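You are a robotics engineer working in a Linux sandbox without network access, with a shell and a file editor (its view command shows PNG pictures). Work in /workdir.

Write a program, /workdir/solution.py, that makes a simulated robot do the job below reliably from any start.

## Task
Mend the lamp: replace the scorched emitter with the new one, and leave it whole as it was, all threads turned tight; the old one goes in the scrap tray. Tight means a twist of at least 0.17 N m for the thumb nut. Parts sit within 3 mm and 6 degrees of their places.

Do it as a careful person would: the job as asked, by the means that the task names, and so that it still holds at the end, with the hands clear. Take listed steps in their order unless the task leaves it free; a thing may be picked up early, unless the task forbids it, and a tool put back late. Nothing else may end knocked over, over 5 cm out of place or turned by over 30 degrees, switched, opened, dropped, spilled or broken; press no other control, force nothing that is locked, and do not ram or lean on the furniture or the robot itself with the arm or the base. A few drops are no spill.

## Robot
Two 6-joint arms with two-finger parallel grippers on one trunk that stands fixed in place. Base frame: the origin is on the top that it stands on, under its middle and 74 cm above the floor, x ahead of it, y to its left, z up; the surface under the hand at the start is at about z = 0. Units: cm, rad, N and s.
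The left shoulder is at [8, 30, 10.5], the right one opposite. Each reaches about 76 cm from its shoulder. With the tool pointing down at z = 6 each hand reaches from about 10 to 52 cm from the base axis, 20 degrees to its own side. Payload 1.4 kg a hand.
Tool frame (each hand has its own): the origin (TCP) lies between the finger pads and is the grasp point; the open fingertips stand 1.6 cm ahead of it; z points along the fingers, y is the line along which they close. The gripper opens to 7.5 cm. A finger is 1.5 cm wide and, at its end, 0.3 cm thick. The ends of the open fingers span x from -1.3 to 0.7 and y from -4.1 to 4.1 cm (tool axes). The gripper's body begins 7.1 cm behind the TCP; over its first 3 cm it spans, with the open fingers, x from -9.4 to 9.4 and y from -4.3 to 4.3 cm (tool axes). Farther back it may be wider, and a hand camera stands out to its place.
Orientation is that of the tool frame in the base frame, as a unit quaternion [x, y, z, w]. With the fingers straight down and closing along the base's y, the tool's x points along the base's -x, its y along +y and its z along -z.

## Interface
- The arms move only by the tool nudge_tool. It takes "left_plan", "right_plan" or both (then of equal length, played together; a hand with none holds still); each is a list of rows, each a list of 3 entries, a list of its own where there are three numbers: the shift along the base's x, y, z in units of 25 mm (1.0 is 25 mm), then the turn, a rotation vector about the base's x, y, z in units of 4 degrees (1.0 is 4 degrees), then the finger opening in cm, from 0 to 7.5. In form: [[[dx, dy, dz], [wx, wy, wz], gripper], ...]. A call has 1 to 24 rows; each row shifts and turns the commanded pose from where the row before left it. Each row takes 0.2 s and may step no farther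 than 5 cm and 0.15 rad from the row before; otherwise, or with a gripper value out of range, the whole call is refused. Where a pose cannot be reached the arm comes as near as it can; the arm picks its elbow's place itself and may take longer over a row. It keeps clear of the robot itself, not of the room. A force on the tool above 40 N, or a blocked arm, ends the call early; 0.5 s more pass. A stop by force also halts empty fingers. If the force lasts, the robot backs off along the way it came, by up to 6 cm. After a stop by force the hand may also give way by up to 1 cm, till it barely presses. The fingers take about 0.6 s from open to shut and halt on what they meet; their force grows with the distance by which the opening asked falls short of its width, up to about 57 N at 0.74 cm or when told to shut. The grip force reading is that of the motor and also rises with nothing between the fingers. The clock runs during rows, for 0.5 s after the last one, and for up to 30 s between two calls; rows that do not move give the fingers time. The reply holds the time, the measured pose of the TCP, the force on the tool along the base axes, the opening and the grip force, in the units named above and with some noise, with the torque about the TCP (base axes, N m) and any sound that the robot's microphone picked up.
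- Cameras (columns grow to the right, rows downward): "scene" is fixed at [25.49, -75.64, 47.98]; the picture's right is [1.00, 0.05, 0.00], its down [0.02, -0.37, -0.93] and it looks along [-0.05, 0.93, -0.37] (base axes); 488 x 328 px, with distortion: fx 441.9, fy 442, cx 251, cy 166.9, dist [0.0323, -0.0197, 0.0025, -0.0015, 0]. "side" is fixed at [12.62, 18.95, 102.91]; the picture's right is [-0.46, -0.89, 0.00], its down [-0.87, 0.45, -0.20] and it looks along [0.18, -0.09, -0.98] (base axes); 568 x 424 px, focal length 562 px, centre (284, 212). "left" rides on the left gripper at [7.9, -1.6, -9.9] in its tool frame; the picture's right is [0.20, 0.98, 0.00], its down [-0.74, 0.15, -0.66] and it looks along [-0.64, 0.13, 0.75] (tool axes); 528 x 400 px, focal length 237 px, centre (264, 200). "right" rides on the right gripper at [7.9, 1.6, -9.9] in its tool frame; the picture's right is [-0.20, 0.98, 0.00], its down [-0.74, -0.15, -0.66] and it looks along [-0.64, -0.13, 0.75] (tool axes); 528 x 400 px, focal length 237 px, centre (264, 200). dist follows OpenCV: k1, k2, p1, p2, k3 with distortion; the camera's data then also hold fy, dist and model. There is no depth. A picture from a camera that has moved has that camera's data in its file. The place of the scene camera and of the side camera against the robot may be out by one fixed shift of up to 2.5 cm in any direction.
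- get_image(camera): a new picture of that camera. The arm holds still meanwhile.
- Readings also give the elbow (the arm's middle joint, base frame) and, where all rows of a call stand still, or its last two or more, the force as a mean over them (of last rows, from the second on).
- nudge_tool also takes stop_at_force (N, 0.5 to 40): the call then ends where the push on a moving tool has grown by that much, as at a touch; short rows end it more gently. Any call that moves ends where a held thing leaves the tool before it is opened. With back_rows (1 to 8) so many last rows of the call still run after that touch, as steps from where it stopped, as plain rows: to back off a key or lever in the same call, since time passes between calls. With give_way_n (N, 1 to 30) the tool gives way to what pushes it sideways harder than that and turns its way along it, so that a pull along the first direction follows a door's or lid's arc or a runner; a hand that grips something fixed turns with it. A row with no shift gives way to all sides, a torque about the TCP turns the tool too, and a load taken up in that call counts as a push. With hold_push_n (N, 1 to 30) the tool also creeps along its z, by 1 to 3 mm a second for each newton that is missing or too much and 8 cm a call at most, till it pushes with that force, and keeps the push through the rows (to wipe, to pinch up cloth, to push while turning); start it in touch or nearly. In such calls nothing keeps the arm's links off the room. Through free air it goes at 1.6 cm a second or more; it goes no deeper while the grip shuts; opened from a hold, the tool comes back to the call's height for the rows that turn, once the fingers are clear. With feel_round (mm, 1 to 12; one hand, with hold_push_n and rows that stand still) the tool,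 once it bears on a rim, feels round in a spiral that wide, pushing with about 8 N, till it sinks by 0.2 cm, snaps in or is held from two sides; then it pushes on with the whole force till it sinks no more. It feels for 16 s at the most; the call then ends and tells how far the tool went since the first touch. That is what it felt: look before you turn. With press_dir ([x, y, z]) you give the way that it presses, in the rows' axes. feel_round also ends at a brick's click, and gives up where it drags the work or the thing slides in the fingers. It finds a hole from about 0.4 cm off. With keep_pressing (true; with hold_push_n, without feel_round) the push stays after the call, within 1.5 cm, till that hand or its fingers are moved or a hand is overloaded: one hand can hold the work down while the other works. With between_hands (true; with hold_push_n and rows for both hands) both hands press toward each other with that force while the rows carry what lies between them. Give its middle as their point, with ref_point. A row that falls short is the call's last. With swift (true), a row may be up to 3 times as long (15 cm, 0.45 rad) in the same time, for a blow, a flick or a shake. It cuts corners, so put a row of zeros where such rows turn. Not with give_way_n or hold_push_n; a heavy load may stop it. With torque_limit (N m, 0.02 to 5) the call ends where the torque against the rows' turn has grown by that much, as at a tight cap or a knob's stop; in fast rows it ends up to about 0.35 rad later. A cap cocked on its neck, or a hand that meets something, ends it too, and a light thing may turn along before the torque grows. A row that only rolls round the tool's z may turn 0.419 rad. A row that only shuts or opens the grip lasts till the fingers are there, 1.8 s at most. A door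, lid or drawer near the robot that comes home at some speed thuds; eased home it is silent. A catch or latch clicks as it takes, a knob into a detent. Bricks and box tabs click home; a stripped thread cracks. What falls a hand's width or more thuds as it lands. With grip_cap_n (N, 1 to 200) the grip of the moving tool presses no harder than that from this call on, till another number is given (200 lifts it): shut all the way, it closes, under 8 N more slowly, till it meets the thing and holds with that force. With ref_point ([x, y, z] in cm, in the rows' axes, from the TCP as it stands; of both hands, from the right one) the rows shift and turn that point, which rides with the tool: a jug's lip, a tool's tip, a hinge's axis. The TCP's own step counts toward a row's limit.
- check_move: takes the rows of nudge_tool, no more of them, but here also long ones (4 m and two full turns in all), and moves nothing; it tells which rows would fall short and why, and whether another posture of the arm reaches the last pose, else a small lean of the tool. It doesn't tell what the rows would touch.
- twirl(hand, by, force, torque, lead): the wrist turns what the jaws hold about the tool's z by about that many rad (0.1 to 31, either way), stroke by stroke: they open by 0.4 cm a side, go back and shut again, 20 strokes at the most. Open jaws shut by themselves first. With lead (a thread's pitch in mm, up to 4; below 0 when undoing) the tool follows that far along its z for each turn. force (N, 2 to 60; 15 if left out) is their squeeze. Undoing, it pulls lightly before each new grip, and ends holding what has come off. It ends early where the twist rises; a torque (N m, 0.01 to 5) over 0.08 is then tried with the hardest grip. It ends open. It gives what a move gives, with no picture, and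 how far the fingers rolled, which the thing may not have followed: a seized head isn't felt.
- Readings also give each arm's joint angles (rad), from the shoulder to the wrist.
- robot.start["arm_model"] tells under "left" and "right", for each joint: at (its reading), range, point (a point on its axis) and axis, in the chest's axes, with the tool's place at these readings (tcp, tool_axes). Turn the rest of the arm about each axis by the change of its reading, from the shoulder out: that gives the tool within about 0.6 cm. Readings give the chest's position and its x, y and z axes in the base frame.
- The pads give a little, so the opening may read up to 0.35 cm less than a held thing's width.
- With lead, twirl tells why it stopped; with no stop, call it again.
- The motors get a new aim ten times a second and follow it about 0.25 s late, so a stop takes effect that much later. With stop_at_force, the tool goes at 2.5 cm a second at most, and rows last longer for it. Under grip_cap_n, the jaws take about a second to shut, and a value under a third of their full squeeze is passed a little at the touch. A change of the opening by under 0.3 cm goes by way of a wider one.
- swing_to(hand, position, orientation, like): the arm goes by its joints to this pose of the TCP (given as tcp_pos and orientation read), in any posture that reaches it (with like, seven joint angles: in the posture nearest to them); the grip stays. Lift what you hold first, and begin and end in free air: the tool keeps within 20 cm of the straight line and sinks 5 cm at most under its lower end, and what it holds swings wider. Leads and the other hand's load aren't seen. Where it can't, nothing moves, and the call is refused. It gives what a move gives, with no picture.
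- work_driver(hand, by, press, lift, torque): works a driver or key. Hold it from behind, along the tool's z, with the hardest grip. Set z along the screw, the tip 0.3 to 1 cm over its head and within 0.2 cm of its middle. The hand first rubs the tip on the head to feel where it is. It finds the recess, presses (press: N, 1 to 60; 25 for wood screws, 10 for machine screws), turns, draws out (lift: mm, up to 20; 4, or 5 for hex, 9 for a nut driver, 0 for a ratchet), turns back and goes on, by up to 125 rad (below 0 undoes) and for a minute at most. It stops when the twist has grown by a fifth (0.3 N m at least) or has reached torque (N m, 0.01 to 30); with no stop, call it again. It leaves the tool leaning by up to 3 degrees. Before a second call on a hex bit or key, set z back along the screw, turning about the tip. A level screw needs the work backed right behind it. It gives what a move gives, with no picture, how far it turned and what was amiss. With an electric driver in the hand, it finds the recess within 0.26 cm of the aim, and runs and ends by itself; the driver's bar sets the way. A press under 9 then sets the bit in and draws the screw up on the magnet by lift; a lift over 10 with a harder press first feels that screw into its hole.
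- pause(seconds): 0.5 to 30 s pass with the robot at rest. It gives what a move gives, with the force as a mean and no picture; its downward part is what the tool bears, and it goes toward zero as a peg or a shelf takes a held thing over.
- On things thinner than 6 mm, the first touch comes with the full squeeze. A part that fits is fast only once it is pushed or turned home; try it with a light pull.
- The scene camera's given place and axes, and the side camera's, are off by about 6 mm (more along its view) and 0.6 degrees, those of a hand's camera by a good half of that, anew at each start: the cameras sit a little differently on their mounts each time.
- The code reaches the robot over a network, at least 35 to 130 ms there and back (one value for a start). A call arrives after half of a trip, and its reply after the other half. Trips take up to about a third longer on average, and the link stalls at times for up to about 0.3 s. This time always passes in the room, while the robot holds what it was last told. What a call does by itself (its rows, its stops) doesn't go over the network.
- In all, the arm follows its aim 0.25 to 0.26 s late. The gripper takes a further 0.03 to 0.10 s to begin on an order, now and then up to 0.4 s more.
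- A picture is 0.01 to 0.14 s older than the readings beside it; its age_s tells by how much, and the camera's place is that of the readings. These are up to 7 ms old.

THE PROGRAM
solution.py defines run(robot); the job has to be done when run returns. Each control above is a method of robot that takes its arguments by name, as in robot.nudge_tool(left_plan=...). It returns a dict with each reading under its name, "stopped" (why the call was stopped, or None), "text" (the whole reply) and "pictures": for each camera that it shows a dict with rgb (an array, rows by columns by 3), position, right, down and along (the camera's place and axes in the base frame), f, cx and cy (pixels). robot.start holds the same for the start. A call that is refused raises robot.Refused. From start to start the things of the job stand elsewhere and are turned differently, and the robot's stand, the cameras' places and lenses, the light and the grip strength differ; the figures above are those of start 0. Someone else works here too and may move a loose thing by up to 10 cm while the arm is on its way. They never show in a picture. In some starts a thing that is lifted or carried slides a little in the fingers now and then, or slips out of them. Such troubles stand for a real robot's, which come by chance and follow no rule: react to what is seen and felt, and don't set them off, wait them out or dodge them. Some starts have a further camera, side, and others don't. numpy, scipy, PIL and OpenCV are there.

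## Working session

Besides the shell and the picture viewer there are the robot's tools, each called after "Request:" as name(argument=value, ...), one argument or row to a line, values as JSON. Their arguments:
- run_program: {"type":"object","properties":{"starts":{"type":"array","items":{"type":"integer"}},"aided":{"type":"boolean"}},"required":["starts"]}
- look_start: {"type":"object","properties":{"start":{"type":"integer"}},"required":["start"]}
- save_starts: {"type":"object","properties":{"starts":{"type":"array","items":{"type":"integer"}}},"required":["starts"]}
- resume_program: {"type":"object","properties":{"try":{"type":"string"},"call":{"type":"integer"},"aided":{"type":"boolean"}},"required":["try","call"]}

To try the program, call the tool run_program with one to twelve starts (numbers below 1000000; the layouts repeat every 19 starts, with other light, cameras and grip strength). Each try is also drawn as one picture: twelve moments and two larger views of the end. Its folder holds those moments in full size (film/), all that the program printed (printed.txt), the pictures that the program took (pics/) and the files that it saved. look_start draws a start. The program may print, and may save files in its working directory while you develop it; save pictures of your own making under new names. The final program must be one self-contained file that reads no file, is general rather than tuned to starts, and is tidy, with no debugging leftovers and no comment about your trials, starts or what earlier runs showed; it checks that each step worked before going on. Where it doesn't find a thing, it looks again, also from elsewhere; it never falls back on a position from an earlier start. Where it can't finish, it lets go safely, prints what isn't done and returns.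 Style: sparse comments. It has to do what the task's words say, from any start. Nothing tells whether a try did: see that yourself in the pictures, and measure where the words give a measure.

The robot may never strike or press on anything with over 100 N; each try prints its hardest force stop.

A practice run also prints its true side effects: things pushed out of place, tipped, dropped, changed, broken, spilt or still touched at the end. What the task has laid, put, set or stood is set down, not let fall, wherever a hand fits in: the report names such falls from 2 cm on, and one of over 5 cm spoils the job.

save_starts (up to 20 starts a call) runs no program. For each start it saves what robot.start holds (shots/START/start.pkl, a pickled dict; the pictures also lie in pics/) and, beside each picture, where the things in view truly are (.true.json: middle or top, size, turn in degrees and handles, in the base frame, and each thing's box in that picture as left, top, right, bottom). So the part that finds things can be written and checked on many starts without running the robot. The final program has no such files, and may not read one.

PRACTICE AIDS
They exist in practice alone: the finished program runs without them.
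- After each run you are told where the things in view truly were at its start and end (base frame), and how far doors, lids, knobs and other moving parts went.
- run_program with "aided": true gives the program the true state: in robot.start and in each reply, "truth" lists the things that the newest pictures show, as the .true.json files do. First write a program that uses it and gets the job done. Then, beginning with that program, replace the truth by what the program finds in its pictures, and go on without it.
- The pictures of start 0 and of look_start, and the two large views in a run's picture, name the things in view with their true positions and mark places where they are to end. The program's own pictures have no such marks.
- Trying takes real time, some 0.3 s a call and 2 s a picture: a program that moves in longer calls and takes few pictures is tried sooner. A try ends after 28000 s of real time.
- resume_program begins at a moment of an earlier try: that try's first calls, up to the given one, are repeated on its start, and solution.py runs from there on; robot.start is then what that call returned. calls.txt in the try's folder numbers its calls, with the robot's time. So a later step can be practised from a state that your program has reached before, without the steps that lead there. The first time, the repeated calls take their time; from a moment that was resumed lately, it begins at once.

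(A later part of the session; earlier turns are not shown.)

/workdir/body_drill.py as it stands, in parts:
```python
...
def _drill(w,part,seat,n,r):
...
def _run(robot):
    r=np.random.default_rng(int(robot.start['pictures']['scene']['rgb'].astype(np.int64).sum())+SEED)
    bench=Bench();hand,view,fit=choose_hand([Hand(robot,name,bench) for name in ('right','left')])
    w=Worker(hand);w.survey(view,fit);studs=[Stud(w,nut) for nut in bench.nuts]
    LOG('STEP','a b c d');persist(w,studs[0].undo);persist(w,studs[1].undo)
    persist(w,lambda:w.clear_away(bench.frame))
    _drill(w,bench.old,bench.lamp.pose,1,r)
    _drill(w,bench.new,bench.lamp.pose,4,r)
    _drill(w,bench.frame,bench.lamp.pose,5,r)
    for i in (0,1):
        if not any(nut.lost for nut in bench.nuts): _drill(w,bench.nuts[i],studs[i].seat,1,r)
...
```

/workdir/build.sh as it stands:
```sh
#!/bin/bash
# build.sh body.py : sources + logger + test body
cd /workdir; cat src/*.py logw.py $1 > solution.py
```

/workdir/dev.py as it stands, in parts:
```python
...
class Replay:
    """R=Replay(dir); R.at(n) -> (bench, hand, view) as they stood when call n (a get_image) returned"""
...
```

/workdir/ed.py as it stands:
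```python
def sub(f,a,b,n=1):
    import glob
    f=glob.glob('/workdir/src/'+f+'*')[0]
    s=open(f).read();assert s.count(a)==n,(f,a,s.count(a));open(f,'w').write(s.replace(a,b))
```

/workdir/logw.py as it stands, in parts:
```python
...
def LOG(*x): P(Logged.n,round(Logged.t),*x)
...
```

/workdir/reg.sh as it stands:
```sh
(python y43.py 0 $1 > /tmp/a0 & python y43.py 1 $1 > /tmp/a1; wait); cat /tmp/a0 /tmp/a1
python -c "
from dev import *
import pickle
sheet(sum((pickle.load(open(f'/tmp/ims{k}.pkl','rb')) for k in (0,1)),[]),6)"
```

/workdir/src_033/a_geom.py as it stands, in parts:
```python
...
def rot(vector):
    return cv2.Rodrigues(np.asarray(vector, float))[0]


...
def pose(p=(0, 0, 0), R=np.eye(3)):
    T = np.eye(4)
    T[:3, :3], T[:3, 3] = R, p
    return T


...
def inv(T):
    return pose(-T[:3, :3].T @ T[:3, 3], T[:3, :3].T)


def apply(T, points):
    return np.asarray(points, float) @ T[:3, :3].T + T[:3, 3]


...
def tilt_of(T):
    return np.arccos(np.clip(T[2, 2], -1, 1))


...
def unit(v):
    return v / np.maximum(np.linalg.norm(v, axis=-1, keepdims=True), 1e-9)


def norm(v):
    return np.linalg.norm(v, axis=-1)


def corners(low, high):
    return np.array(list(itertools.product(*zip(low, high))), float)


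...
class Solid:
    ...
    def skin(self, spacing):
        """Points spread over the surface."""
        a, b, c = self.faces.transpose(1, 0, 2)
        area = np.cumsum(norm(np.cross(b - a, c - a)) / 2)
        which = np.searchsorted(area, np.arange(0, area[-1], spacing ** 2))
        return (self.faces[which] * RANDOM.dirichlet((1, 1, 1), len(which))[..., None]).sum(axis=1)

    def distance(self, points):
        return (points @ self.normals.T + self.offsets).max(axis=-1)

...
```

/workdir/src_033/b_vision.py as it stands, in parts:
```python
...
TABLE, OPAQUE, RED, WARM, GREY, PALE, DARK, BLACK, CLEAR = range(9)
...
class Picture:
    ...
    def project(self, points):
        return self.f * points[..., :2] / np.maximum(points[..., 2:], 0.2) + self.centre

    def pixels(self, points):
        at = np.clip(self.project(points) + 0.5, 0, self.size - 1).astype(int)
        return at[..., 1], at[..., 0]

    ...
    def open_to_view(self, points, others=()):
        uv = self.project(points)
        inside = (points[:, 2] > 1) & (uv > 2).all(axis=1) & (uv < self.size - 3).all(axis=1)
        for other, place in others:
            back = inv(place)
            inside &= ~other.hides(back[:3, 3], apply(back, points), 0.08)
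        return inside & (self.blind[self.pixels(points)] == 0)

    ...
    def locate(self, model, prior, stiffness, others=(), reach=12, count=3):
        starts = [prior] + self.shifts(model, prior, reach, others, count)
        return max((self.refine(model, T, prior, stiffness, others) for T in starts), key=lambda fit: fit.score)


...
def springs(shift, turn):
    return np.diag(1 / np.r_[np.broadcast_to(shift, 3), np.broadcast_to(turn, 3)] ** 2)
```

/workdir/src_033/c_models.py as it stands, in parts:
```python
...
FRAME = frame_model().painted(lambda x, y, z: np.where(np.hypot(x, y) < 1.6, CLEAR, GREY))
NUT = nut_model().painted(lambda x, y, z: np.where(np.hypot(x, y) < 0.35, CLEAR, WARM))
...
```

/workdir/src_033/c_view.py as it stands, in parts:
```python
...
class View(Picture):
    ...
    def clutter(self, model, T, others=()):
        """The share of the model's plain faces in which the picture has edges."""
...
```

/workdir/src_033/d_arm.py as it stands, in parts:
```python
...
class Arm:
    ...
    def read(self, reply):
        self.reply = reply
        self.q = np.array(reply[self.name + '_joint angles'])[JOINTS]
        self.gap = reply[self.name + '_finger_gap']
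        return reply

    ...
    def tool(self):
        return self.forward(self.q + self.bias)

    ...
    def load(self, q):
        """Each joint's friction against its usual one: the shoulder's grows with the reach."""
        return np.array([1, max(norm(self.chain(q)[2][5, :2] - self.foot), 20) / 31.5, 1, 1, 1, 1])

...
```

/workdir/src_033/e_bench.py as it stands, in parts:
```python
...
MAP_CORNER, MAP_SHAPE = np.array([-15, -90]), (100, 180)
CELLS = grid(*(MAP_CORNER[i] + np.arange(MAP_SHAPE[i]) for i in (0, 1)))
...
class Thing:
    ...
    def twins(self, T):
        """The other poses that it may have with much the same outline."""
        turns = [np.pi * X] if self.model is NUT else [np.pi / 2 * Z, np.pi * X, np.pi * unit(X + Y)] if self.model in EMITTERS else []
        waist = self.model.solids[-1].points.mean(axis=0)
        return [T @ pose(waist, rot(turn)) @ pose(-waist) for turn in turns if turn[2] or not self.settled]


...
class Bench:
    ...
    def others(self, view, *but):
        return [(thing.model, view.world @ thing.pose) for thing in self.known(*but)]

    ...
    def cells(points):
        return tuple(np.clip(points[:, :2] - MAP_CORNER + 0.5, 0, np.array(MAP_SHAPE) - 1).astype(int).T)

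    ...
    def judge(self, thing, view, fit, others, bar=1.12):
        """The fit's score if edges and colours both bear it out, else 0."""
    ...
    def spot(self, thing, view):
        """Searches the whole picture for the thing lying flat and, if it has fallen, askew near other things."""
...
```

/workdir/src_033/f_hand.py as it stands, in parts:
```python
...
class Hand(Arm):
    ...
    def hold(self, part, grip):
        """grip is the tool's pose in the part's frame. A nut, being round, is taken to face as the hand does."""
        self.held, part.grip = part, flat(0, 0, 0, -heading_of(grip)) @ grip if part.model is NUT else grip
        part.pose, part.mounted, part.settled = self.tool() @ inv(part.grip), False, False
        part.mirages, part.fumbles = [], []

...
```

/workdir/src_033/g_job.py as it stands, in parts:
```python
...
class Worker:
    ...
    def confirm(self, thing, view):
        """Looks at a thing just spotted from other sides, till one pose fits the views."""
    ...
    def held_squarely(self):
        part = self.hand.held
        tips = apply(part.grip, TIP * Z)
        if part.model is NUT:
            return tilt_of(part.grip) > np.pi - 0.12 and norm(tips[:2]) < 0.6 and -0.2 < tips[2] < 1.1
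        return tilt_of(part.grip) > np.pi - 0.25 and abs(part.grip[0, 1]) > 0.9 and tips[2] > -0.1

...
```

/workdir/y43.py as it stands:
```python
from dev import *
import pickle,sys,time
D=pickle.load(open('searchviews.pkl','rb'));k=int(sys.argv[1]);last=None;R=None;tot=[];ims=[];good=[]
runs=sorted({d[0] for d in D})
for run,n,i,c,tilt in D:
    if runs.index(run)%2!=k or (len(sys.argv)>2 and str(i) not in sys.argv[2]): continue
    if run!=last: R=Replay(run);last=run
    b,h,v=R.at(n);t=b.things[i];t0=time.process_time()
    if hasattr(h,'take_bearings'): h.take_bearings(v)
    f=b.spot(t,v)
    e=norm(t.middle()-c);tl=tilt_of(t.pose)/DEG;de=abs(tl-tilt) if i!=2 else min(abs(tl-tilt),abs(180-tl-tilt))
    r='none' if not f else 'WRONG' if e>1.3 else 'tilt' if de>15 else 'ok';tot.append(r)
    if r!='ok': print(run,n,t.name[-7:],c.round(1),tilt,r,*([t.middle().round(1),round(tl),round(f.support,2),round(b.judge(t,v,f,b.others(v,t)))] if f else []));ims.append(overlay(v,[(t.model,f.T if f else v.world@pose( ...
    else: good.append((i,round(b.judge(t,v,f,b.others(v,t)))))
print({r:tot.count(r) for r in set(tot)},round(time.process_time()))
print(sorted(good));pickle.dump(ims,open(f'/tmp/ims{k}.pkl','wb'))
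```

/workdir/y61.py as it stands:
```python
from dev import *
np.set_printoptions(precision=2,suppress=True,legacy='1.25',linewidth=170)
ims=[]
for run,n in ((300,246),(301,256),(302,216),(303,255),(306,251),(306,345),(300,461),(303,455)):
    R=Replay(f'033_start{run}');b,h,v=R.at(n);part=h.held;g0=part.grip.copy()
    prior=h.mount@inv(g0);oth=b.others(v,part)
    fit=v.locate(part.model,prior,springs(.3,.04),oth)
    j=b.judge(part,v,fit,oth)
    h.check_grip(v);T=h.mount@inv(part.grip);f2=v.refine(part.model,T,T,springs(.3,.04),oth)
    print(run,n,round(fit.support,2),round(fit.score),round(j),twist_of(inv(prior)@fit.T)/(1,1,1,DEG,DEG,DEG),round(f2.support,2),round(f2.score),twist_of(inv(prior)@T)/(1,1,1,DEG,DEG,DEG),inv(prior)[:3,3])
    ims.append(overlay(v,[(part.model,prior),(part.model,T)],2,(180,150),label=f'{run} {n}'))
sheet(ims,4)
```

View /workdir/pics/o.png

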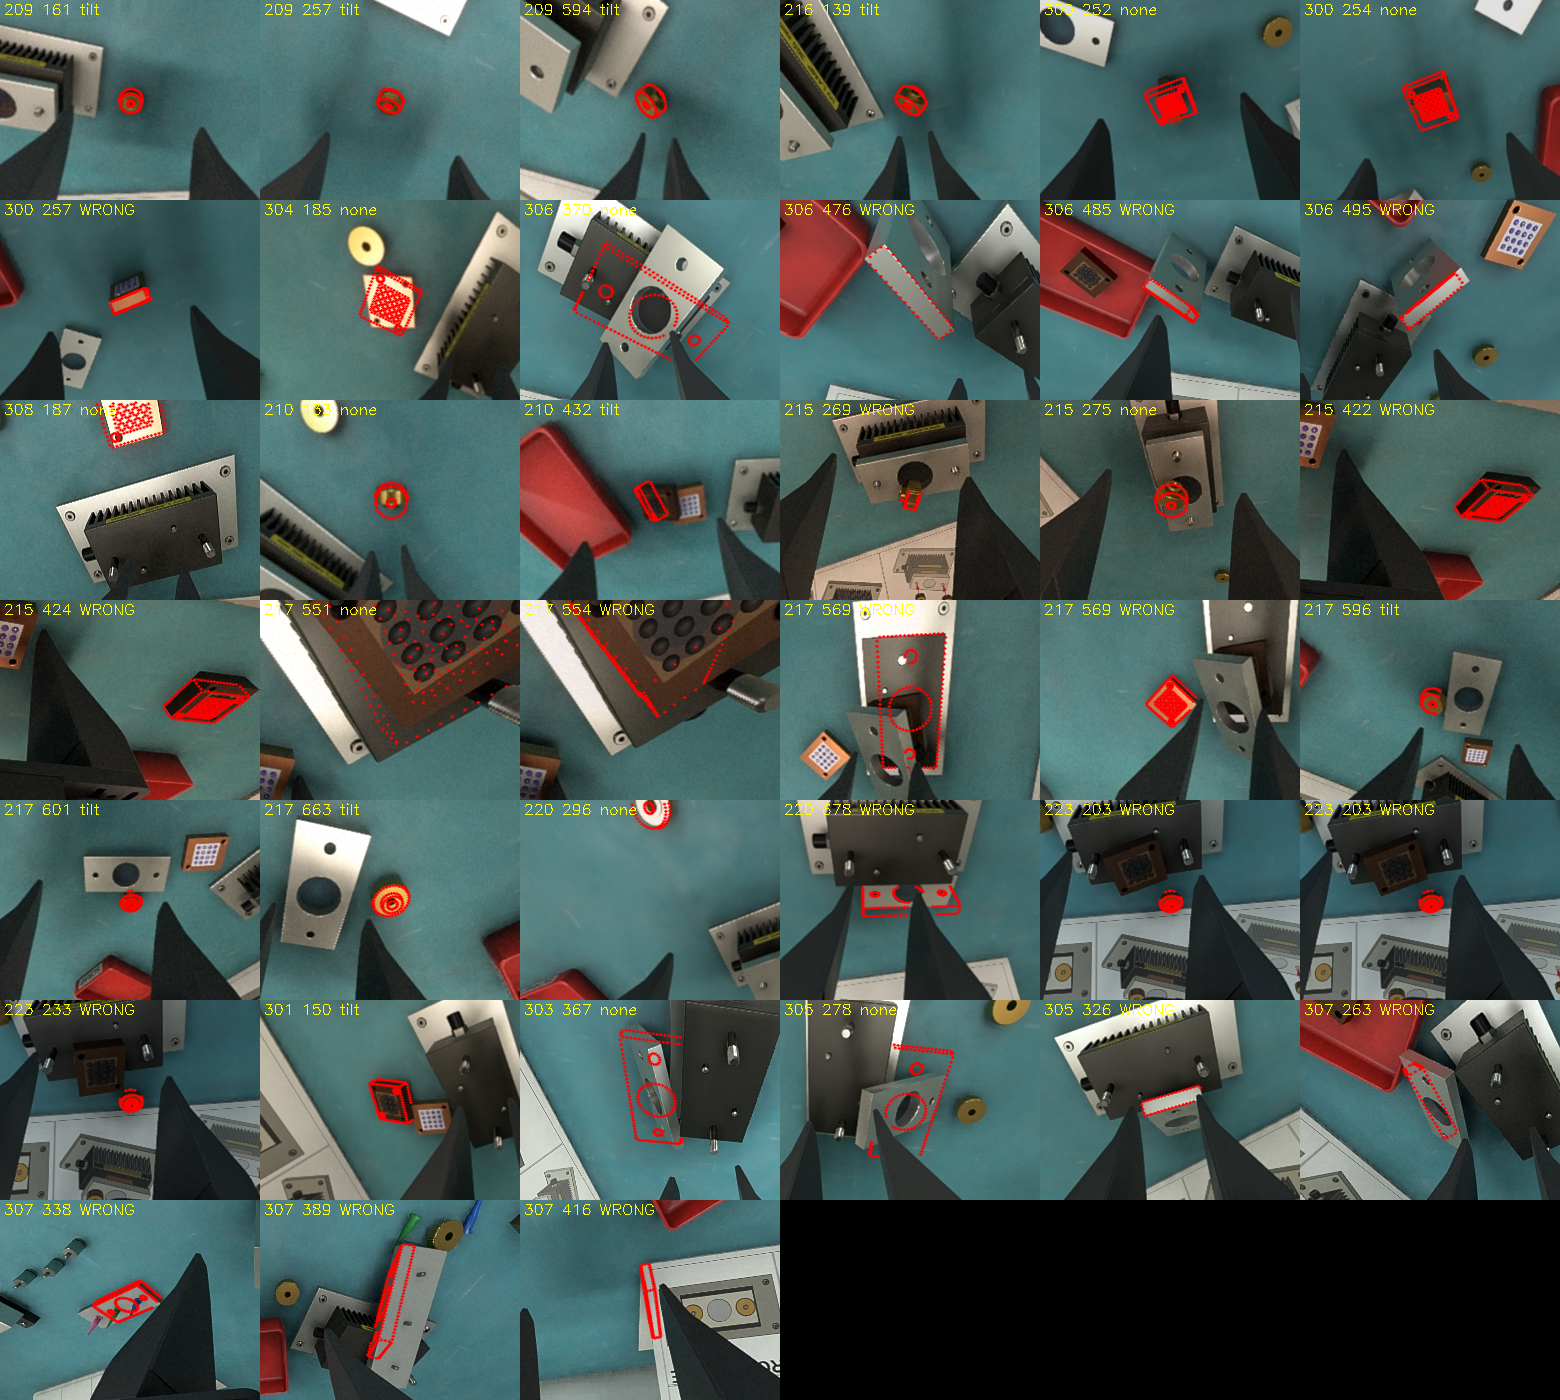

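```bash
cd /workdir && cat > e1.py <<'E'
from ed import sub
sub('a_geom','''    def hides(self, eye, points, margin):''','''    def normal(self, points):
        return self.normals[(points @ self.normals.T + self.offsets).argmax(axis=-1)]

    def hides(self, eye, points, margin):''')
sub('b_vision','np.zeros((0, 4))  # point, colour','np.zeros((0, 7))  # point, normal, colour')
sub('b_vision','np.bincount(self.specks[:, 3].astype(int))','np.bincount(self.specks[:, 6].astype(int))')
sub('b_vision','''        points = np.vstack([solid.skin(self.radius / 8) for solid in self.solids])
        colours = np.broadcast_to(colour_at(*points.T), len(points))
        self.specks = np.c_[points, colours][colours != CLEAR]
''','''        for solid in self.solids:
            points = solid.skin(self.radius / 8)
            colours = np.broadcast_to(colour_at(*points.T), len(points))
            self.specks = np.vstack([self.specks, np.c_[points, solid.normal(points), colours][colours != CLEAR]])
''')
sub('b_vision',"for kind in ('edges', 'rounds'):","for kind in ('edges', 'rounds', 'specks'):")
sub('b_vision','''        both.specks = np.vstack([self.specks, np.c_[apply(T, other.specks[:, :3]), other.specks[:, 3]]])
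''','')
sub('c_view','''    def likeness(self, model, T, others=()):
        """The share of the model's open specks that have their colour, and the share of its near side that is open."""
        specks = model.specks[~model.hides(inv(T)[:3, 3], model.specks[:, :3])]
        points = apply(T, specks[:, :3])
        keep = self.open_to_view(points, others)
        at = self.pixels(points[keep])
        matches = np.maximum(self.colours[(specks[keep, 3].astype(int),) + at], 0.4 * (self.moot | self.colours[BLACK])[at])
        return matches.sum() / max(keep.sum(), 1), keep.mean()
''','''    def matches(self, specks, T):
        """The specks' places, how well each has its colour, and how squarely it is seen. Upright faces may mirror the table."""
        turn = np.swapaxes(T[..., :3, :3], -1, -2)
        points, normals = specks[..., :3] @ turn + T[..., None, :3, 3], specks[..., 3:6] @ turn
        rays, up = unit(points), self.world[:3, 2]
        square = abs((rays * normals).sum(axis=-1))
        mirrors = rays @ up + 2 * square * (normals @ up) < 0
        return points, np.maximum(self.colours[(specks[..., 6].astype(int),) + self.pixels(points)], 0.5 * mirrors), square + 0.1

    def likeness(self, model, T, others=()):
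        """The share of the model's open specks that have their colour, and the share of its near side that is open."""
        points, matches, weights = self.matches(model.specks[~model.hides(inv(T)[:3, 3], model.specks[:, :3])], T)
        keep = self.open_to_view(points, others)
        matches = np.maximum(matches, 0.4 * (self.moot | self.colours[BLACK])[self.pixels(points)])
        return matches @ (weights * keep) / max(weights @ keep, 1), keep.mean()
''')
sub('c_view','''            at = self.pixels(specks[..., :3] @ part[:, :3, :3].transpose(0, 2, 1) + part[:, None, :3, 3])
            rating = self.colours[(specks[..., 3].astype(int),) + at].mean(axis=1) + 0.6 * self.moot[at].mean(axis=1)
''','''            points, matches, weights = self.matches(specks, part)
            rating = np.average(np.maximum(matches, 0.6 * self.moot[self.pixels(points)]), axis=1, weights=weights)
''')
E
python e1.py && grep -n 'specks' src/*.py | grep -v ':3\]' ; (bash reg.sh > /tmp/r1.txt 2>&1 &) ; sleep 570; cat /tmp/a0 /tmp/a1 | grep '^{'
```

```text
src/b_vision.py:11:    """Edges, round outlines, coloured specks and the solids that may hide them."""
src/b_vision.py:16:        self.specks = np.zeros((0, 7))  # point, normal, colour
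src/b_vision.py:34:        return np.bincount(self.specks[:, 6].astype(int)).argmax()
src/b_vision.py:78:            self.specks = np.vstack([self.specks, np.c_[points, solid.normal(points), colours][colours != CLEAR]])
src/b_vision.py:87:        for kind in ('edges', 'rounds', 'specks'):
src/b_vision.py:106:        """Some of the edges and specks that show toward one of the DIRECTIONS."""
src/b_vision.py:116:        """Edges and specks for each of many poses in a camera's frame."""
src/c_view.py:35:    def matches(self, specks, T):
src/c_view.py:36:        """The specks' places, how well each has its colour, and how squarely it is seen. Upright faces may mirror the table."""
src/c_view.py:42:        return points, np.maximum(self.colours[(specks[..., 6].astype(int),) + self.pixels(points)], 0.5 * mirrors), square + 0.1
src/c_view.py:45:        """The share of the model's open specks that have their colour, and the share of its near side that is open."""
src/c_view.py:68:            rows, specks = model.shown(part)
src/c_view.py:69:            points, matches, weights = self.matches(specks, part)
```

```bash
cd /workdir && while pgrep -f y43.py >/dev/null; do sleep 5; done; sleep 3; grep -v '^\[' /tmp/r1.txt | cut -c1-130
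```

```text
032_start209 161 umb nut [36.1 30.3  0.8] 180 tilt [35.7 30.4  0.7] 0 0.54 107
032_start209 251 umb nut [33.6 34.3  0.8] 180 tilt [33.4 34.2  0.7] 0 0.55 105
032_start209 594 umb nut [36.9 29.2  1.2] 90 tilt [36.9 29.1  1. ] 39 0.41 119
032_start209 603 umb nut [36.9 29.2  1.2] 90 tilt [36.8 29.4  1. ] 39 0.34 121
032_start216 139 umb nut [21.7  0.4  1.2] 90 tilt [21.7  0.4  1. ] 39 0.36 117
032_start218 332 emitter [ 24.8 -23.4   1. ] 0 WRONG [ 25.1 -25.7   1.9] 141 0.55 90
033_start300 183 emitter [ 35.3 -11.2   5.9] 10 tilt [ 34.7 -11.1   6.9] 33 0.35 117
033_start304 185 emitter [26.6 16.9  0.6] 180 none
033_start308 187 emitter [26.1 20.   0.6] 180 none
{'none': 2, 'WRONG': 1, 'tilt': 6, 'ok': 116} 619
032_start210 432 emitter [ 34.4 -25.7   1.4] 25 WRONG [ 33.  -25.3   1.2] 114 0.62 66
032_start215 269 umb nut [35.8 18.9  8.3] 90 WRONG [37.8 18.9  6.2] 78 0.5 117
032_start215 422 emitter [37.7  5.2  0.6] 0 WRONG [39.1  4.6  0.6] 0 0.41 127
032_start217 554 emitter [33.8 18.7  5.9] 11 none
032_start217 569 w frame [33.1 15.8  6.9] 38 WRONG [34.7 19.9  5.5] 0 0.39 79
032_start217 569 emitter [33.8 18.7  5.9] 11 WRONG [25.9 14.6  0.6] 0 0.8 153
032_start217 596 umb nut [23.8  5.2  0.9] 18 tilt [24.3  5.2  0.7] 0 0.48 120
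032_start217 601 umb nut [23.8  5.2  0.9] 18 tilt [24.5  4.9  0.7] 180 0.34 114
032_start220 296 umb nut [19.  13.   0.8] 180 none
032_start220 678 w frame [39.2 21.8  0.9] 169 WRONG [33.8 23.8  5.9] 113 0.5 76
032_start223 165 umb nut [31.7 10.9  1.2] 53 WRONG [44.  21.1  0.7] 180 0.6 127
032_start223 203 umb nut [31.7 10.9  1.2] 53 WRONG [43.9 21.1  0.7] 180 0.56 126
032_start223 203 umb nut [31.7 10.9  1.2] 53 WRONG [43.9 21.1  0.7] 180 0.57 127
032_start223 233 umb nut [31.7 10.9  1.2] 53 WRONG [44.  20.9  0.7] 180 0.57 126
033_start301 150 emitter [37.6 -6.5  1.2] 22 tilt [38.3 -7.2  1.6] 64 0.61 72
033_start303 367 w frame [33.7 -2.7  2.1] 121 WRONG [33.  -3.7  3.4] 78 0.46 49
033_start307 263 w frame [35.7 -7.9  3. ] 37 WRONG [25.7 -7.3  5.3] 90 0.64 47
033_start307 338 w frame [ 33.4 -38.6   4.6] 90 WRONG [ 36.2 -63.2   0.5] 0 0.54 133
033_start307 389 w frame [ 33.4 -38.6   4.6] 90 none
{'WRONG': 13, 'tilt': 3, 'ok': 124, 'none': 3} 683
```

```bash
cd /workdir && cat > e2.py <<'E'
from ed import sub
sub('f_hand','''        fit = view.locate(part.model, prior, springs(0.3, 0.04), others)
        if fit.support < 0.55''','''        first = fit = view.locate(part.model, prior, springs(0.3, 0.04), others)

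        def merit(one):
            looks = 60 * view.likeness(part.model, one.T, others)[0] - 50 * view.clutter(part.model, one.T, others)
            return one.score + looks + 6 * (one is first)
        if fit.support < 0.55''')
sub('f_hand','''            fit = max([fit] + fits, key=lambda one: one.score + 60 * view.likeness(part.model, one.T, others)[0])
''','''            fit = max([fit] + fits, key=merit)
''')
sub('f_hand','''            rival = view.locate(NUT, part.twins(prior)[0], springs(0.3, 0.04), others)
            fit = max(fit, rival, key=lambda one: self.bench.judge(part, view, one, others))
''','''            fit = max(fit, view.locate(NUT, part.twins(prior)[0], springs(0.3, 0.04), others), key=merit)
''')
sub('g_job','''+ (abs(radius - 28) / 8) ** 2 + 0.8 * np.maximum(5 - room, 0)
''','''+ (abs(radius - 28) / 8) ** 2
            costs += 0.8 * np.maximum(5 - room, 0) + 0.5 * np.maximum(22 - norm(CELLS), 0)
''')
sub('g_job','''            sure = len(fits) > 1 and any(fit.support > 0.45 and fit.score > 45 + 8 * min(thing.model.radius, 5) for fit in fits)
''','''            bar = 61 + 8 * (min(thing.model.radius, 5) - len(fits))
            sure = len(fits) > 1 and any(fit.support > 0.45 and fit.score > bar for fit in fits)
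''')
E
python e2.py; python y61.py; grep -h -A12 'DROP window' runs/033_start307/out.txt | grep -v judge | head -5; grep -h 'confirm True' runs/03[23]*/out.txt | awk '{print}' | wc -l;  awk '$1>=335 && $1<=420 && $3!="judge"' runs/033_start307/out.txt | cut -c1-150
```

```text
300 246 0.67 19 57 [ 0.   -0.09 -0.03  1.35  0.61 -0.16] 0.67 19 [ 0.   -0.09 -0.03  1.35  0.61 -0.16] [  1.39 -12.78  -1.63]
301 256 0.66 18 58 [-0.11  0.03 -0.02 -0.14 -0.45 -0.18] 0.66 18 [-0.11  0.03 -0.02 -0.14 -0.45 -0.18] [  1.66 -13.71  -1.4 ]
302 216 0.79 22 57 [ 0.03  0.26  0.02  0.15 -0.33 -0.01] 0.79 23 [ 0.03  0.26  0.02  0.15 -0.33 -0.01] [ -1.48 -13.88  -1.21]
303 255 0.56 16 63 [ 0.17 -0.02  0.2  -0.26 -5.33 -0.97] 0.56 17 [ 0.17 -0.02  0.2  -0.26 -5.33 -0.97] [-13.16  -1.37   3.25]
306 251 0.69 20 55 [ 0.11  0.06 -0.1   2.09 -0.73 -0.03] 0.69 20 [ 0.11  0.06 -0.1   2.09 -0.73 -0.03] [-1.68 12.46 -0.99]
306 345 0.64 31 76 [ 0.02 -0.15  0.02  0.25 -0.08 -0.23] 0.64 31 [ 0.02 -0.15  0.02  0.25 -0.08 -0.23] [-1.7  13.26 -1.11]
300 461 0.68 37 84 [ 0.02 -0.12  0.02  0.18 -0.1  -0.11] 0.68 37 [ 0.02 -0.12  0.02  0.18 -0.1  -0.11] [-1.33 12.57 -1.38]
303 455 0.48 7 63 [-0.06 -0.    0.01  2.15 -0.92  0.05] 0.49 7 [-0.06 -0.    0.01  2.15 -0.92  0.03] [13.24  1.46 -1.21]
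262 619 DROP window frame [30.06 -6.6  10.42]
--
308 744 DROP window frame [30.59 -8.22 10.5 ]
--
354 871 DROP window frame [28.32 -4.6  10.35]
347
336 822 confirm False [25.37 -3.6   2.03] 68 4 [(0.56, 53), (0.58, 63)]
340 844 confirm True [ 36.2  -63.19   0.49] 0 2 [(0.54, 87), (0.44, 74)]
340 844 FOUND window frame [ 36.2  -63.19  -0.02] 1 0
340 844 grip window frame 0.16 1.4 [ 36.2  -63.22   1.83] -1.56 0.06
346 856 at [-0.06  0.07 -0.12 -0.08 -0.   -0.15]
347 857 closed 4.31 4.380000000000024
349 859 held [-0.03 -0.18  0.26] 2.4
349 859 RESULT ok window frame 115
352 869 SAYS ['heard: thud']
354 871 DROP window frame [28.32 -4.6  10.35]
358 884 confirm False [53.01 12.28  2.19] 90 2 [(0.34, 50)]
360 894 confirm False [53.01 12.28  2.19] 90 3 [(0.34, 50)]
373 952 confirm False [26.78 -4.51  5.11] 132 2 [(0.36, 50), (0.36, 44)]
375 961 confirm False [26.78 -4.51  5.11] 132 3 [(0.36, 50), (0.36, 44)]
377 969 confirm False [ 51.83 -19.85   0.49] 0 4 [(0.5, 90)]
381 990 confirm False [ 49.28 -18.84   1.1 ] 40 2 []
385 1009 confirm False [35.46 -0.02  0.49] 0 2 [(0.32, 42)]
387 1019 confirm False [35.46 -0.02  0.49] 0 3 [(0.32, 42)]
391 1036 confirm False [22.94 -5.59  4.06] 153 2 [(0.5, 81), (0.54, 81)]
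393 1046 confirm False [22.94 -5.59  4.06] 153 3 [(0.5, 81), (0.54, 81), (0.41, 72)]
396 1059 confirm False [22.94 -5.59  4.06] 153 4 [(0.5, 81), (0.54, 81), (0.41, 72), (0.5, 72)]
400 1081 confirm False [ 47.34 -26.12   6.  ] 102 2 [(0.82, 53)]
403 1094 confirm False [  7.24 -35.07   0.49] 0 3 [(0.35, 54)]
409 1123 confirm False [25.73 -5.15  5.72] 3 2 [(0.34, 38)]
412 1134 confirm False [25.73 -5.15  5.72] 3 3 [(0.34, 38)]
```

```bash
cd /workdir && cat > y62.py <<'E'
from dev import *
import glob,pickle,sys
np.set_printoptions(precision=3,suppress=True,legacy='1.25',linewidth=170)
rows=[]
for d in sorted(glob.glob('runs/02[578]*')+glob.glob('runs/03*'))[int(sys.argv[1])::2]:
    try: R=Replay(d[5:])
    except Exception: continue
    lastq=np.zeros(3)
    for n in R.shots:
        S=R.L[min(n+1,len(R.L)-1)][2]['state']
        if not S or S['things'][2][0] is None or S['things'][2][2]: continue
        held=any(h[3]==2 for h in S['hands'].values())
        t=[t['tilt'] for t in R.L[n][2]['truth'] if t['name']=='window frame'] if 'truth' in R.L[n][2] else [0]
        if not t or 15<t[0]<165: continue
        P=S['things'][2][0]
        if not held and P[2,3]>1.5: continue
        if abs(P[2,2])<.96: continue
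        cam=np.array(R.L[n][2]['pictures'][R.L[n][1]['camera']]['position'])
        if norm(cam-P[:3,3])>19 or norm(cam-lastq)<1.5: continue
        lastq=cam
        b,h,v=R.at(n,True)
        if P[2,2]<0: P=P@pose(Z,rot(np.pi*Y))
        oth=b.others(v,b.frame)
        f=v.locate(FRAME,v.world@P,springs(.3,.04),oth)
        if f.support<.5: continue
        T=f.T;eye=inv(T)[:3,3];a0=np.arctan2(-eye[1],-eye[0])
        A=a0+np.linspace(-.7,.7,30)
        if not v.open_to_view(apply(T,np.c_[1.5*np.cos(A),1.5*np.sin(A),0*A+.5]),oth).all(): continue
        u=np.linspace(-2.2,2.2,88);G=np.stack(np.meshgrid(-u,-u,[1.0],indexing='ij'),-1).reshape(-1,3)@rot(a0*Z).T
        im=cv2.remap(v.rgb,v.project(apply(T,G)).astype(np.float32).reshape(88,88,2),None,cv2.INTER_LINEAR)
        rows.append(dict(run=d[5:],n=n,down=t[0]>90,held=held,im=im,eye=eye,dl=norm(P[:2,3]-b.lamp.pose[:2,3]),z=P[2,3],table=np.median(v.rgb[v.colours[TABLE]],0),fing=np.median(v.rgb[v.blind>0],0)))
pickle.dump(rows,open(f'wall{sys.argv[1]}.pkl','wb'))
E
(python y62.py 0 & python y62.py 1; wait) 2>&1 | tail -3; cat > y63.py <<'E'
import pickle,numpy as np,cv2
rows=sum((pickle.load(open(f'wall{i}.pkl','rb')) for i in (0,1)),[])
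print(len(rows),sum(r['down'] for r in rows))
runs=sorted({r['run'] for r in rows if r['down']});out=[]
for run in runs:
    L=[]
    for down in (0,1):
        for held in (0,1):
            rs=[r for r in rows if r['run']==run and r['down']==down and r['held']==held and r['dl']>3]
            rs=[rs[i] for i in np.unique(np.linspace(0,len(rs)-1,4).astype(int))] if rs else []
            L+=[r['im'][...,::-1].clip(0,255).astype(np.uint8) for r in rs]+[np.zeros((88,88,3),np.uint8)]*(4-len(rs))+[np.full((88,4+12*held,3),255,np.uint8)]
    out.append(np.hstack(L))
print(runs)
cv2.imwrite('pics/o.png',np.vstack(out))
E
python y63.py
```

```text
479 129
['031_start217', '031_start218', '031_start220', '032_start215', '032_start216', '032_start220', '032_start222', '032_start223', '033_start300', '033_start301', '033_start302', '033_start303', '033_start305', '033_start306', '033_start307', '033_start308', '033_start309']
```

View /workdir/pics/o.png

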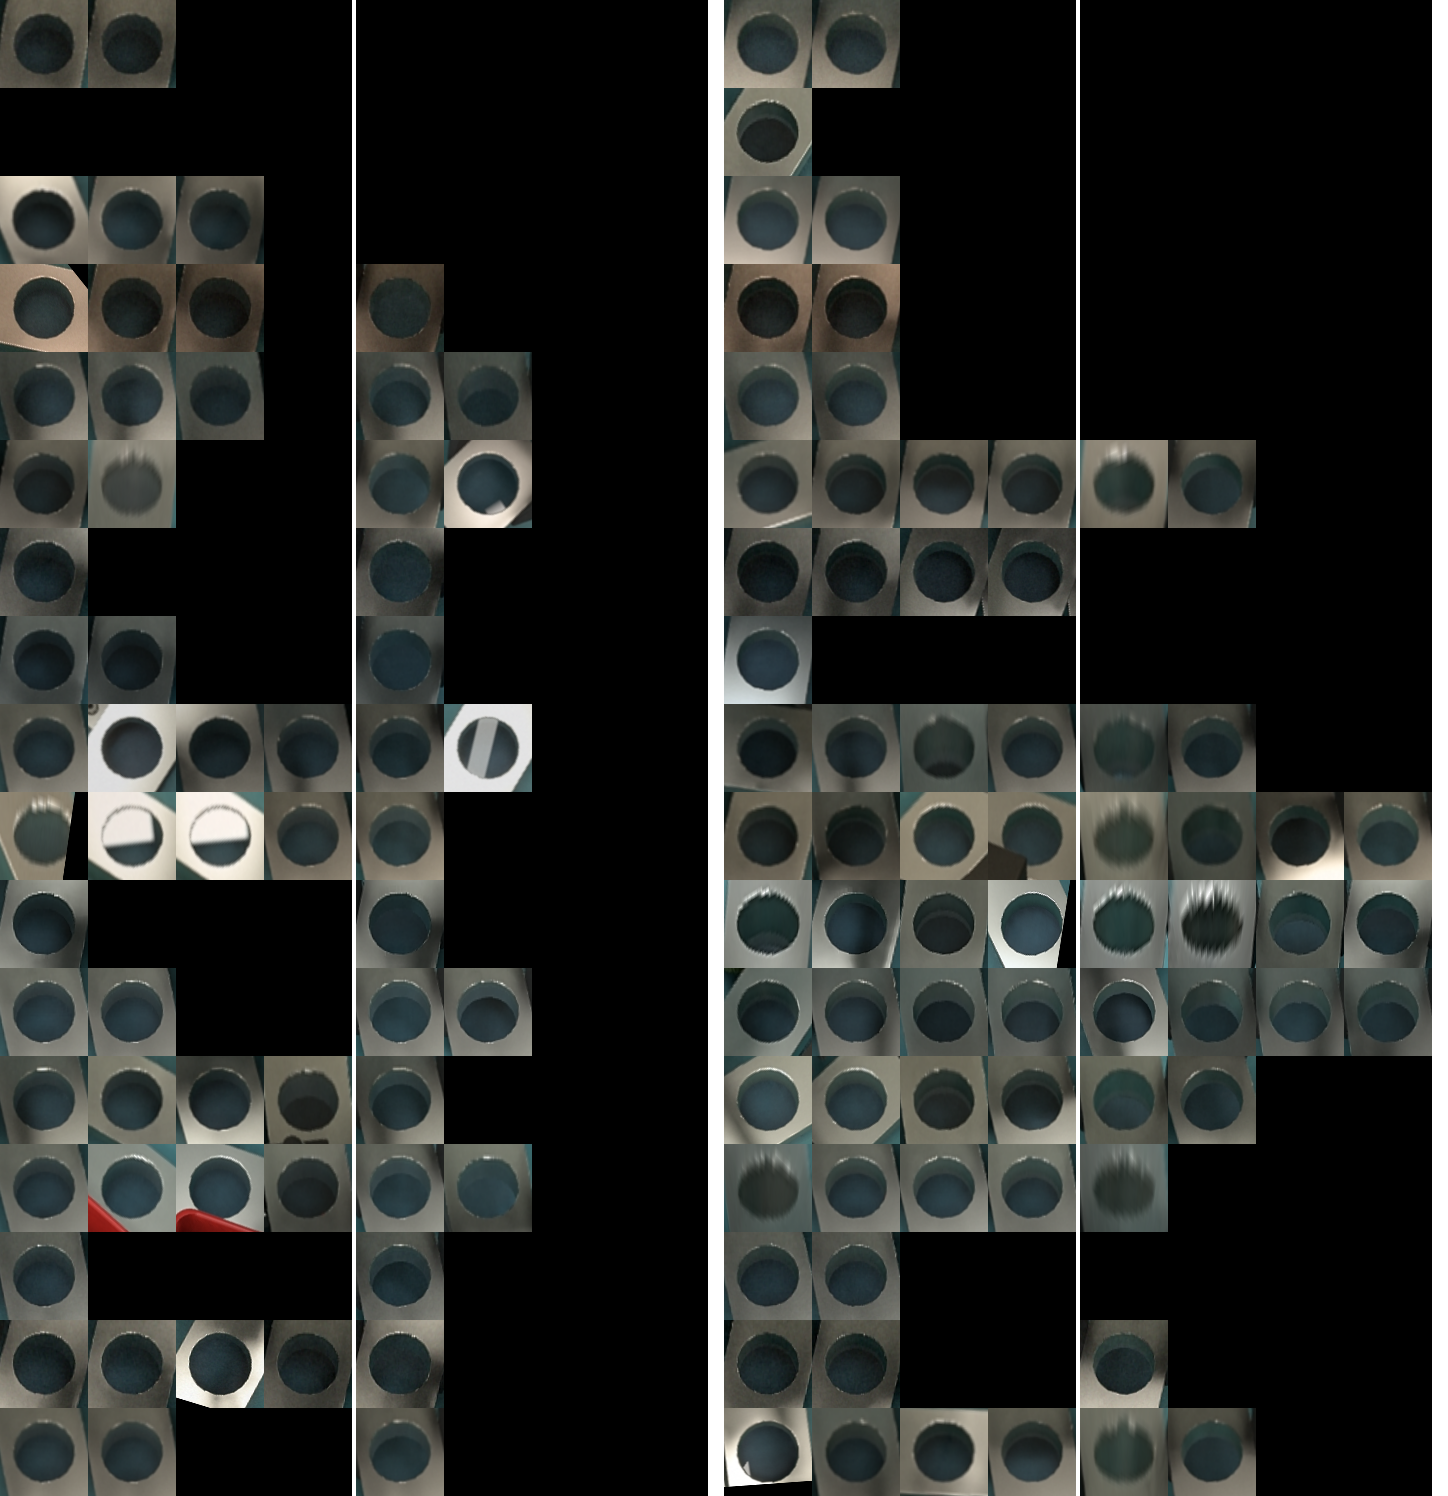

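```bash
cd /workdir && cat > y64.py <<'E'
import pickle,numpy as np,cv2
np.set_printoptions(precision=3,suppress=True,linewidth=170)
rows=sum((pickle.load(open(f'wall{i}.pkl','rb')) for i in (0,1)),[])
F=[];Yv=[];K=[]
for r in rows:
    e=np.array([-np.hypot(*r['eye'][:2]),0,r['eye'][2]]);el=np.degrees(np.arctan2(e[2]-1,-e[0]))
    if r['dl']<9 or not 35<el<72: continue
    def s(P):
        P=P+(e-P)*((1-P[:,2])/(e[2]-P[:,2]))[:,None]
        uv=((2.2-P[:,1::-1])/4.4*87).astype(np.float32)
        return np.log(cv2.remap(r['im'],uv[None],None,cv2.INTER_LINEAR)[0].mean(0)+4)
    A=np.linspace(-.7,.7,30)
    def arc(rs,zs): return np.vstack([np.c_[a*np.cos(A),a*np.sin(A),0*A+z] for a in rs for z in zs])
    wall,face,floor=s(arc([1.5],[.4,.5,.6,.7])),s(arc([1.9,2,2.1],[1])),s(arc([0,.3,.6,.9,1.2],[0]))
    F.append([wall,face,floor,np.log(r['table']+4)]);Yv.append(r['down']);K.append((r['run'],r['n'],r['held'],el))
F=np.array(F);Yv=np.array(Yv);t=F[...,2]-F[...,1];u=F[...,0]-F[...,1];H=np.array([k[2] for k in K])
def rep(n,x):
    th=min(np.sort(x),key=lambda h:((x<h)!=Yv).sum());print(n,'th',round(th,3),'err',((x<th)!=Yv).sum(),'of',len(x),Yv.sum(),'held err',((x<th)!=Yv)[H].sum(),H.sum(),np.percentile(x[~Yv],[0,2,10,50]),np.percentile(x[Yv],[50,90,98,100]))
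rep('wall-face',t[:,0]-t[:,1]);rep('wall-floor',t[:,0]-t[:,2]);rep('wall-table',t[:,0]-t[:,3])
for w in (.3,.4,.5,.6): rep(f'mix face {w}',t[:,0]-w*t[:,2]-(1-w)*t[:,1])
for w in (.2,.3,.4,.5): rep(f'mix table {w}',t[:,0]-w*t[:,2]-(1-w)*t[:,3])
Xm=np.c_[t,u,F[...,1],np.ones(len(t))];c=np.linalg.lstsq(Xm,1.-Yv,rcond=None)[0];print(c);rep('lin',Xm@c)
E
python y64.py
```

```text
wall-face th 0.071 err 8 of 295 78 held err 3 63 [0.003 0.072 0.086 0.104] [0.049 0.068 0.077 0.081]
wall-floor th -0.095 err 10 of 295 78 held err 3 63 [-0.095 -0.087 -0.077 -0.066] [-0.13  -0.092 -0.05  -0.043]
wall-table th -0.043 err 2 of 295 78 held err 0 63 [-0.065 -0.038 -0.025  0.001] [-0.078 -0.064 -0.055 -0.049]
mix face 0.3 th 0.028 err 6 of 295 78 held err 2 63 [-0.01   0.028  0.039  0.054] [-0.005  0.022  0.028  0.029]
mix face 0.4 th 0.011 err 9 of 295 78 held err 3 63 [-0.015  0.012  0.023  0.038] [-0.024  0.005  0.017  0.018]
mix face 0.5 th -0.007 err 9 of 295 78 held err 3 63 [-0.025 -0.005  0.007  0.02 ] [-0.042 -0.012  0.006  0.007]
mix face 0.6 th -0.026 err 7 of 295 78 held err 3 63 [-0.039 -0.019 -0.01   0.002] [-0.061 -0.029 -0.005 -0.003]
mix table 0.2 th -0.049 err 2 of 295 78 held err 0 63 [-0.07  -0.042 -0.031 -0.012] [-0.088 -0.069 -0.063 -0.058]
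mix table 0.3 th -0.052 err 2 of 295 78 held err 0 63 [-0.073 -0.047 -0.036 -0.018] [-0.094 -0.072 -0.064 -0.059]
mix table 0.4 th -0.056 err 2 of 295 78 held err 0 63 [-0.076 -0.053 -0.041 -0.024] [-0.099 -0.075 -0.063 -0.058]
mix table 0.5 th -0.06 err 4 of 295 78 held err 1 63 [-0.078 -0.058 -0.047 -0.031] [-0.104 -0.079 -0.061 -0.057]
[12.415  1.255 -4.292 -7.181  1.728  0.424 -1.203  1.096 -0.509  0.122  0.084  0.188  2.172]
lin th 0.62 err 0 of 295 78 held err 0 63 [0.62  0.806 0.858 0.994] [0.033 0.187 0.242 0.288]
```

```bash
cd /workdir && cat > e3.py <<'E'
from ed import sub
sub('c_models','''LABEL = corners(''','''FRAME_FLIP = pose(1.02 * Z, rot(np.pi * Y))
LABEL = corners(''')
sub('e_bench','''        self.lost, self.mounted, self.settled = True, False, False
''','''        self.lost, self.mounted, self.settled, self.side_unknown = True, False, False, False
''')
sub('c_view','''    def rate(self, model, places''','''    def glass_on_top(self, T):
        """The frame's bore mirrors the table, and looks as blue as that only through the window's glass."""
        far = -unit(inv(T)[:3, 3] * (1, 1, 0))
        wall = [1.5 * rot(angle * Z) @ far + z * Z for angle in np.linspace(-0.7, 0.7, 40) for z in (0.4, 0.5, 0.6, 0.7)]
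        ratio = (self.rgb[self.pixels(apply(T, wall))].mean(axis=0) + 4) / (np.median(self.rgb[self.colours[TABLE]], axis=0) + 4)
        LOG('SAYS glass', np.log(ratio[2] / ratio[1]))
        return ratio[2] > 0.955 * ratio[1]

    def rate(self, model, places''')
sub('g_job','''        thing.lost, thing.mounted = True, False
''','''        thing.lost, thing.mounted = True, False
        thing.side_unknown |= thing is bench.frame and not (thing.settled and tilt_of(thing.pose) < 0.2)
''')
sub('g_job','''            if bench.spot(thing, view) and self.confirm(thing, view):
''','''            if bench.spot(thing, view) and self.confirm(thing, view):
                if thing is bench.frame and thing.pose[2, 2] < 0:
                    thing.pose = thing.pose @ FRAME_FLIP
''')
sub('g_job','''            if taken.sum() < 3 + 0.1 * len(around):
''','''            if taken.sum() < 3 + 0.1 * len(around):
                if part.side_unknown and self.held_squarely():
                    part.side_unknown = False
                    hand.hold(part, part.grip if view.glass_on_top(view.world @ part.pose) else FRAME_FLIP @ part.grip)
''')
sub('g_job','''        for _ in range(5):
            if not self.hand.held:''','''        for _ in range(6):
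            if not self.hand.held:''')
sub('g_job','''            if self.held_squarely():
                return
''','''            if self.held_squarely() and not part.side_unknown:
                return
''')
sub('e_bench','''                    fit.score += 8 * (tilt_of(T) < 0.01 and thing.model is not NUT)
''','''                    # A part is likelier flat, and one that has been carried is likelier where the table was bare.
                    foreign = (self.depth > 0)[self.cells(apply(T, thing.model.specks[:, :3]))].mean()
                    fit.score += 8 * (tilt_of(T) < 0.01 and thing.model is not NUT) - 30 * foreign * (thing.grip is not None)
''')
sub('g_job','''                hand.hold(part, inv(part.pose) @ hand.tool())
                return True''','''                self.bench.vacate(part)
                hand.hold(part, inv(part.pose) @ hand.tool())
                return True''')
sub('e_bench','''    def mark_leaflet(self):''','''    def vacate(self, thing):
        self.bare |= (self.distance(CELLS, [thing]) < 0.7).reshape(MAP_SHAPE)

    def mark_leaflet(self):''')
E
python e3.py; python - <<'E'
s=open('/workdir/body_drill.py').read()
s=s.replace("    _drill(w,bench.old,bench.lamp.pose,1,r)\n    _drill(w,bench.new,bench.lamp.pose,4,r)\n    _drill(w,bench.frame,bench.lamp.pose,5,r)\n","    _drill(w,bench.frame,bench.lamp.pose,2,r)\n    _drill(w,bench.old,bench.lamp.pose,1,r)\n    _drill(w,bench.new,bench.lamp.pose,2,r)\n    _drill(w,bench.frame,bench.lamp.pose,3,r)\n").replace('SEED=1','SEED=2')
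open('/workdir/body_drill.py','w').write(s)
E
cat mem.py; ./build.sh body_drill.py; python mem.py 033_start300 120 2>&1 | tail -5
```

```text
# replays the logged replies of a run through the present sources; prints memory and time
import sys,resource,pickle,time
from dev import *
class Tape:
    class Refused(Exception): pass
    def __init__(s,run,stop):
        s.f=open(f'/workdir/runs/{run}/log.pkl','rb');s.n=-1;s.stop=stop;s.peak=0;s.start=s.next('start')
    def next(s,name):
        s.n+=1;p=resource.getrusage(0).ru_maxrss//1024
        if p>s.peak+8: s.peak=p;print('call',s.n,'peak MB',p,'cpu',round(time.process_time(),1))
        if s.n>s.stop: raise SystemExit
        n,k,o=pickle.load(s.f)
        if n!=name: print('diverged at',s.n,time.process_time());raise SystemExit
        for p in o['pictures'].values(): p['rgb']=cv2.imdecode(np.frombuffer(p['rgb'],np.uint8),1)
        return o
    def __getattr__(s,n): return lambda **k:s.next(n)
if __name__=='__main__':
    try: run(Tape(sys.argv[1],int(sys.argv[2])))
    finally: print('cpu',time.process_time())
call 9 peak MB 196 cpu 4.7
call 17 peak MB 214 cpu 6.7
call 25 peak MB 229 cpu 33.8
diverged at 25 33.753774463
cpu 33.753802459
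```

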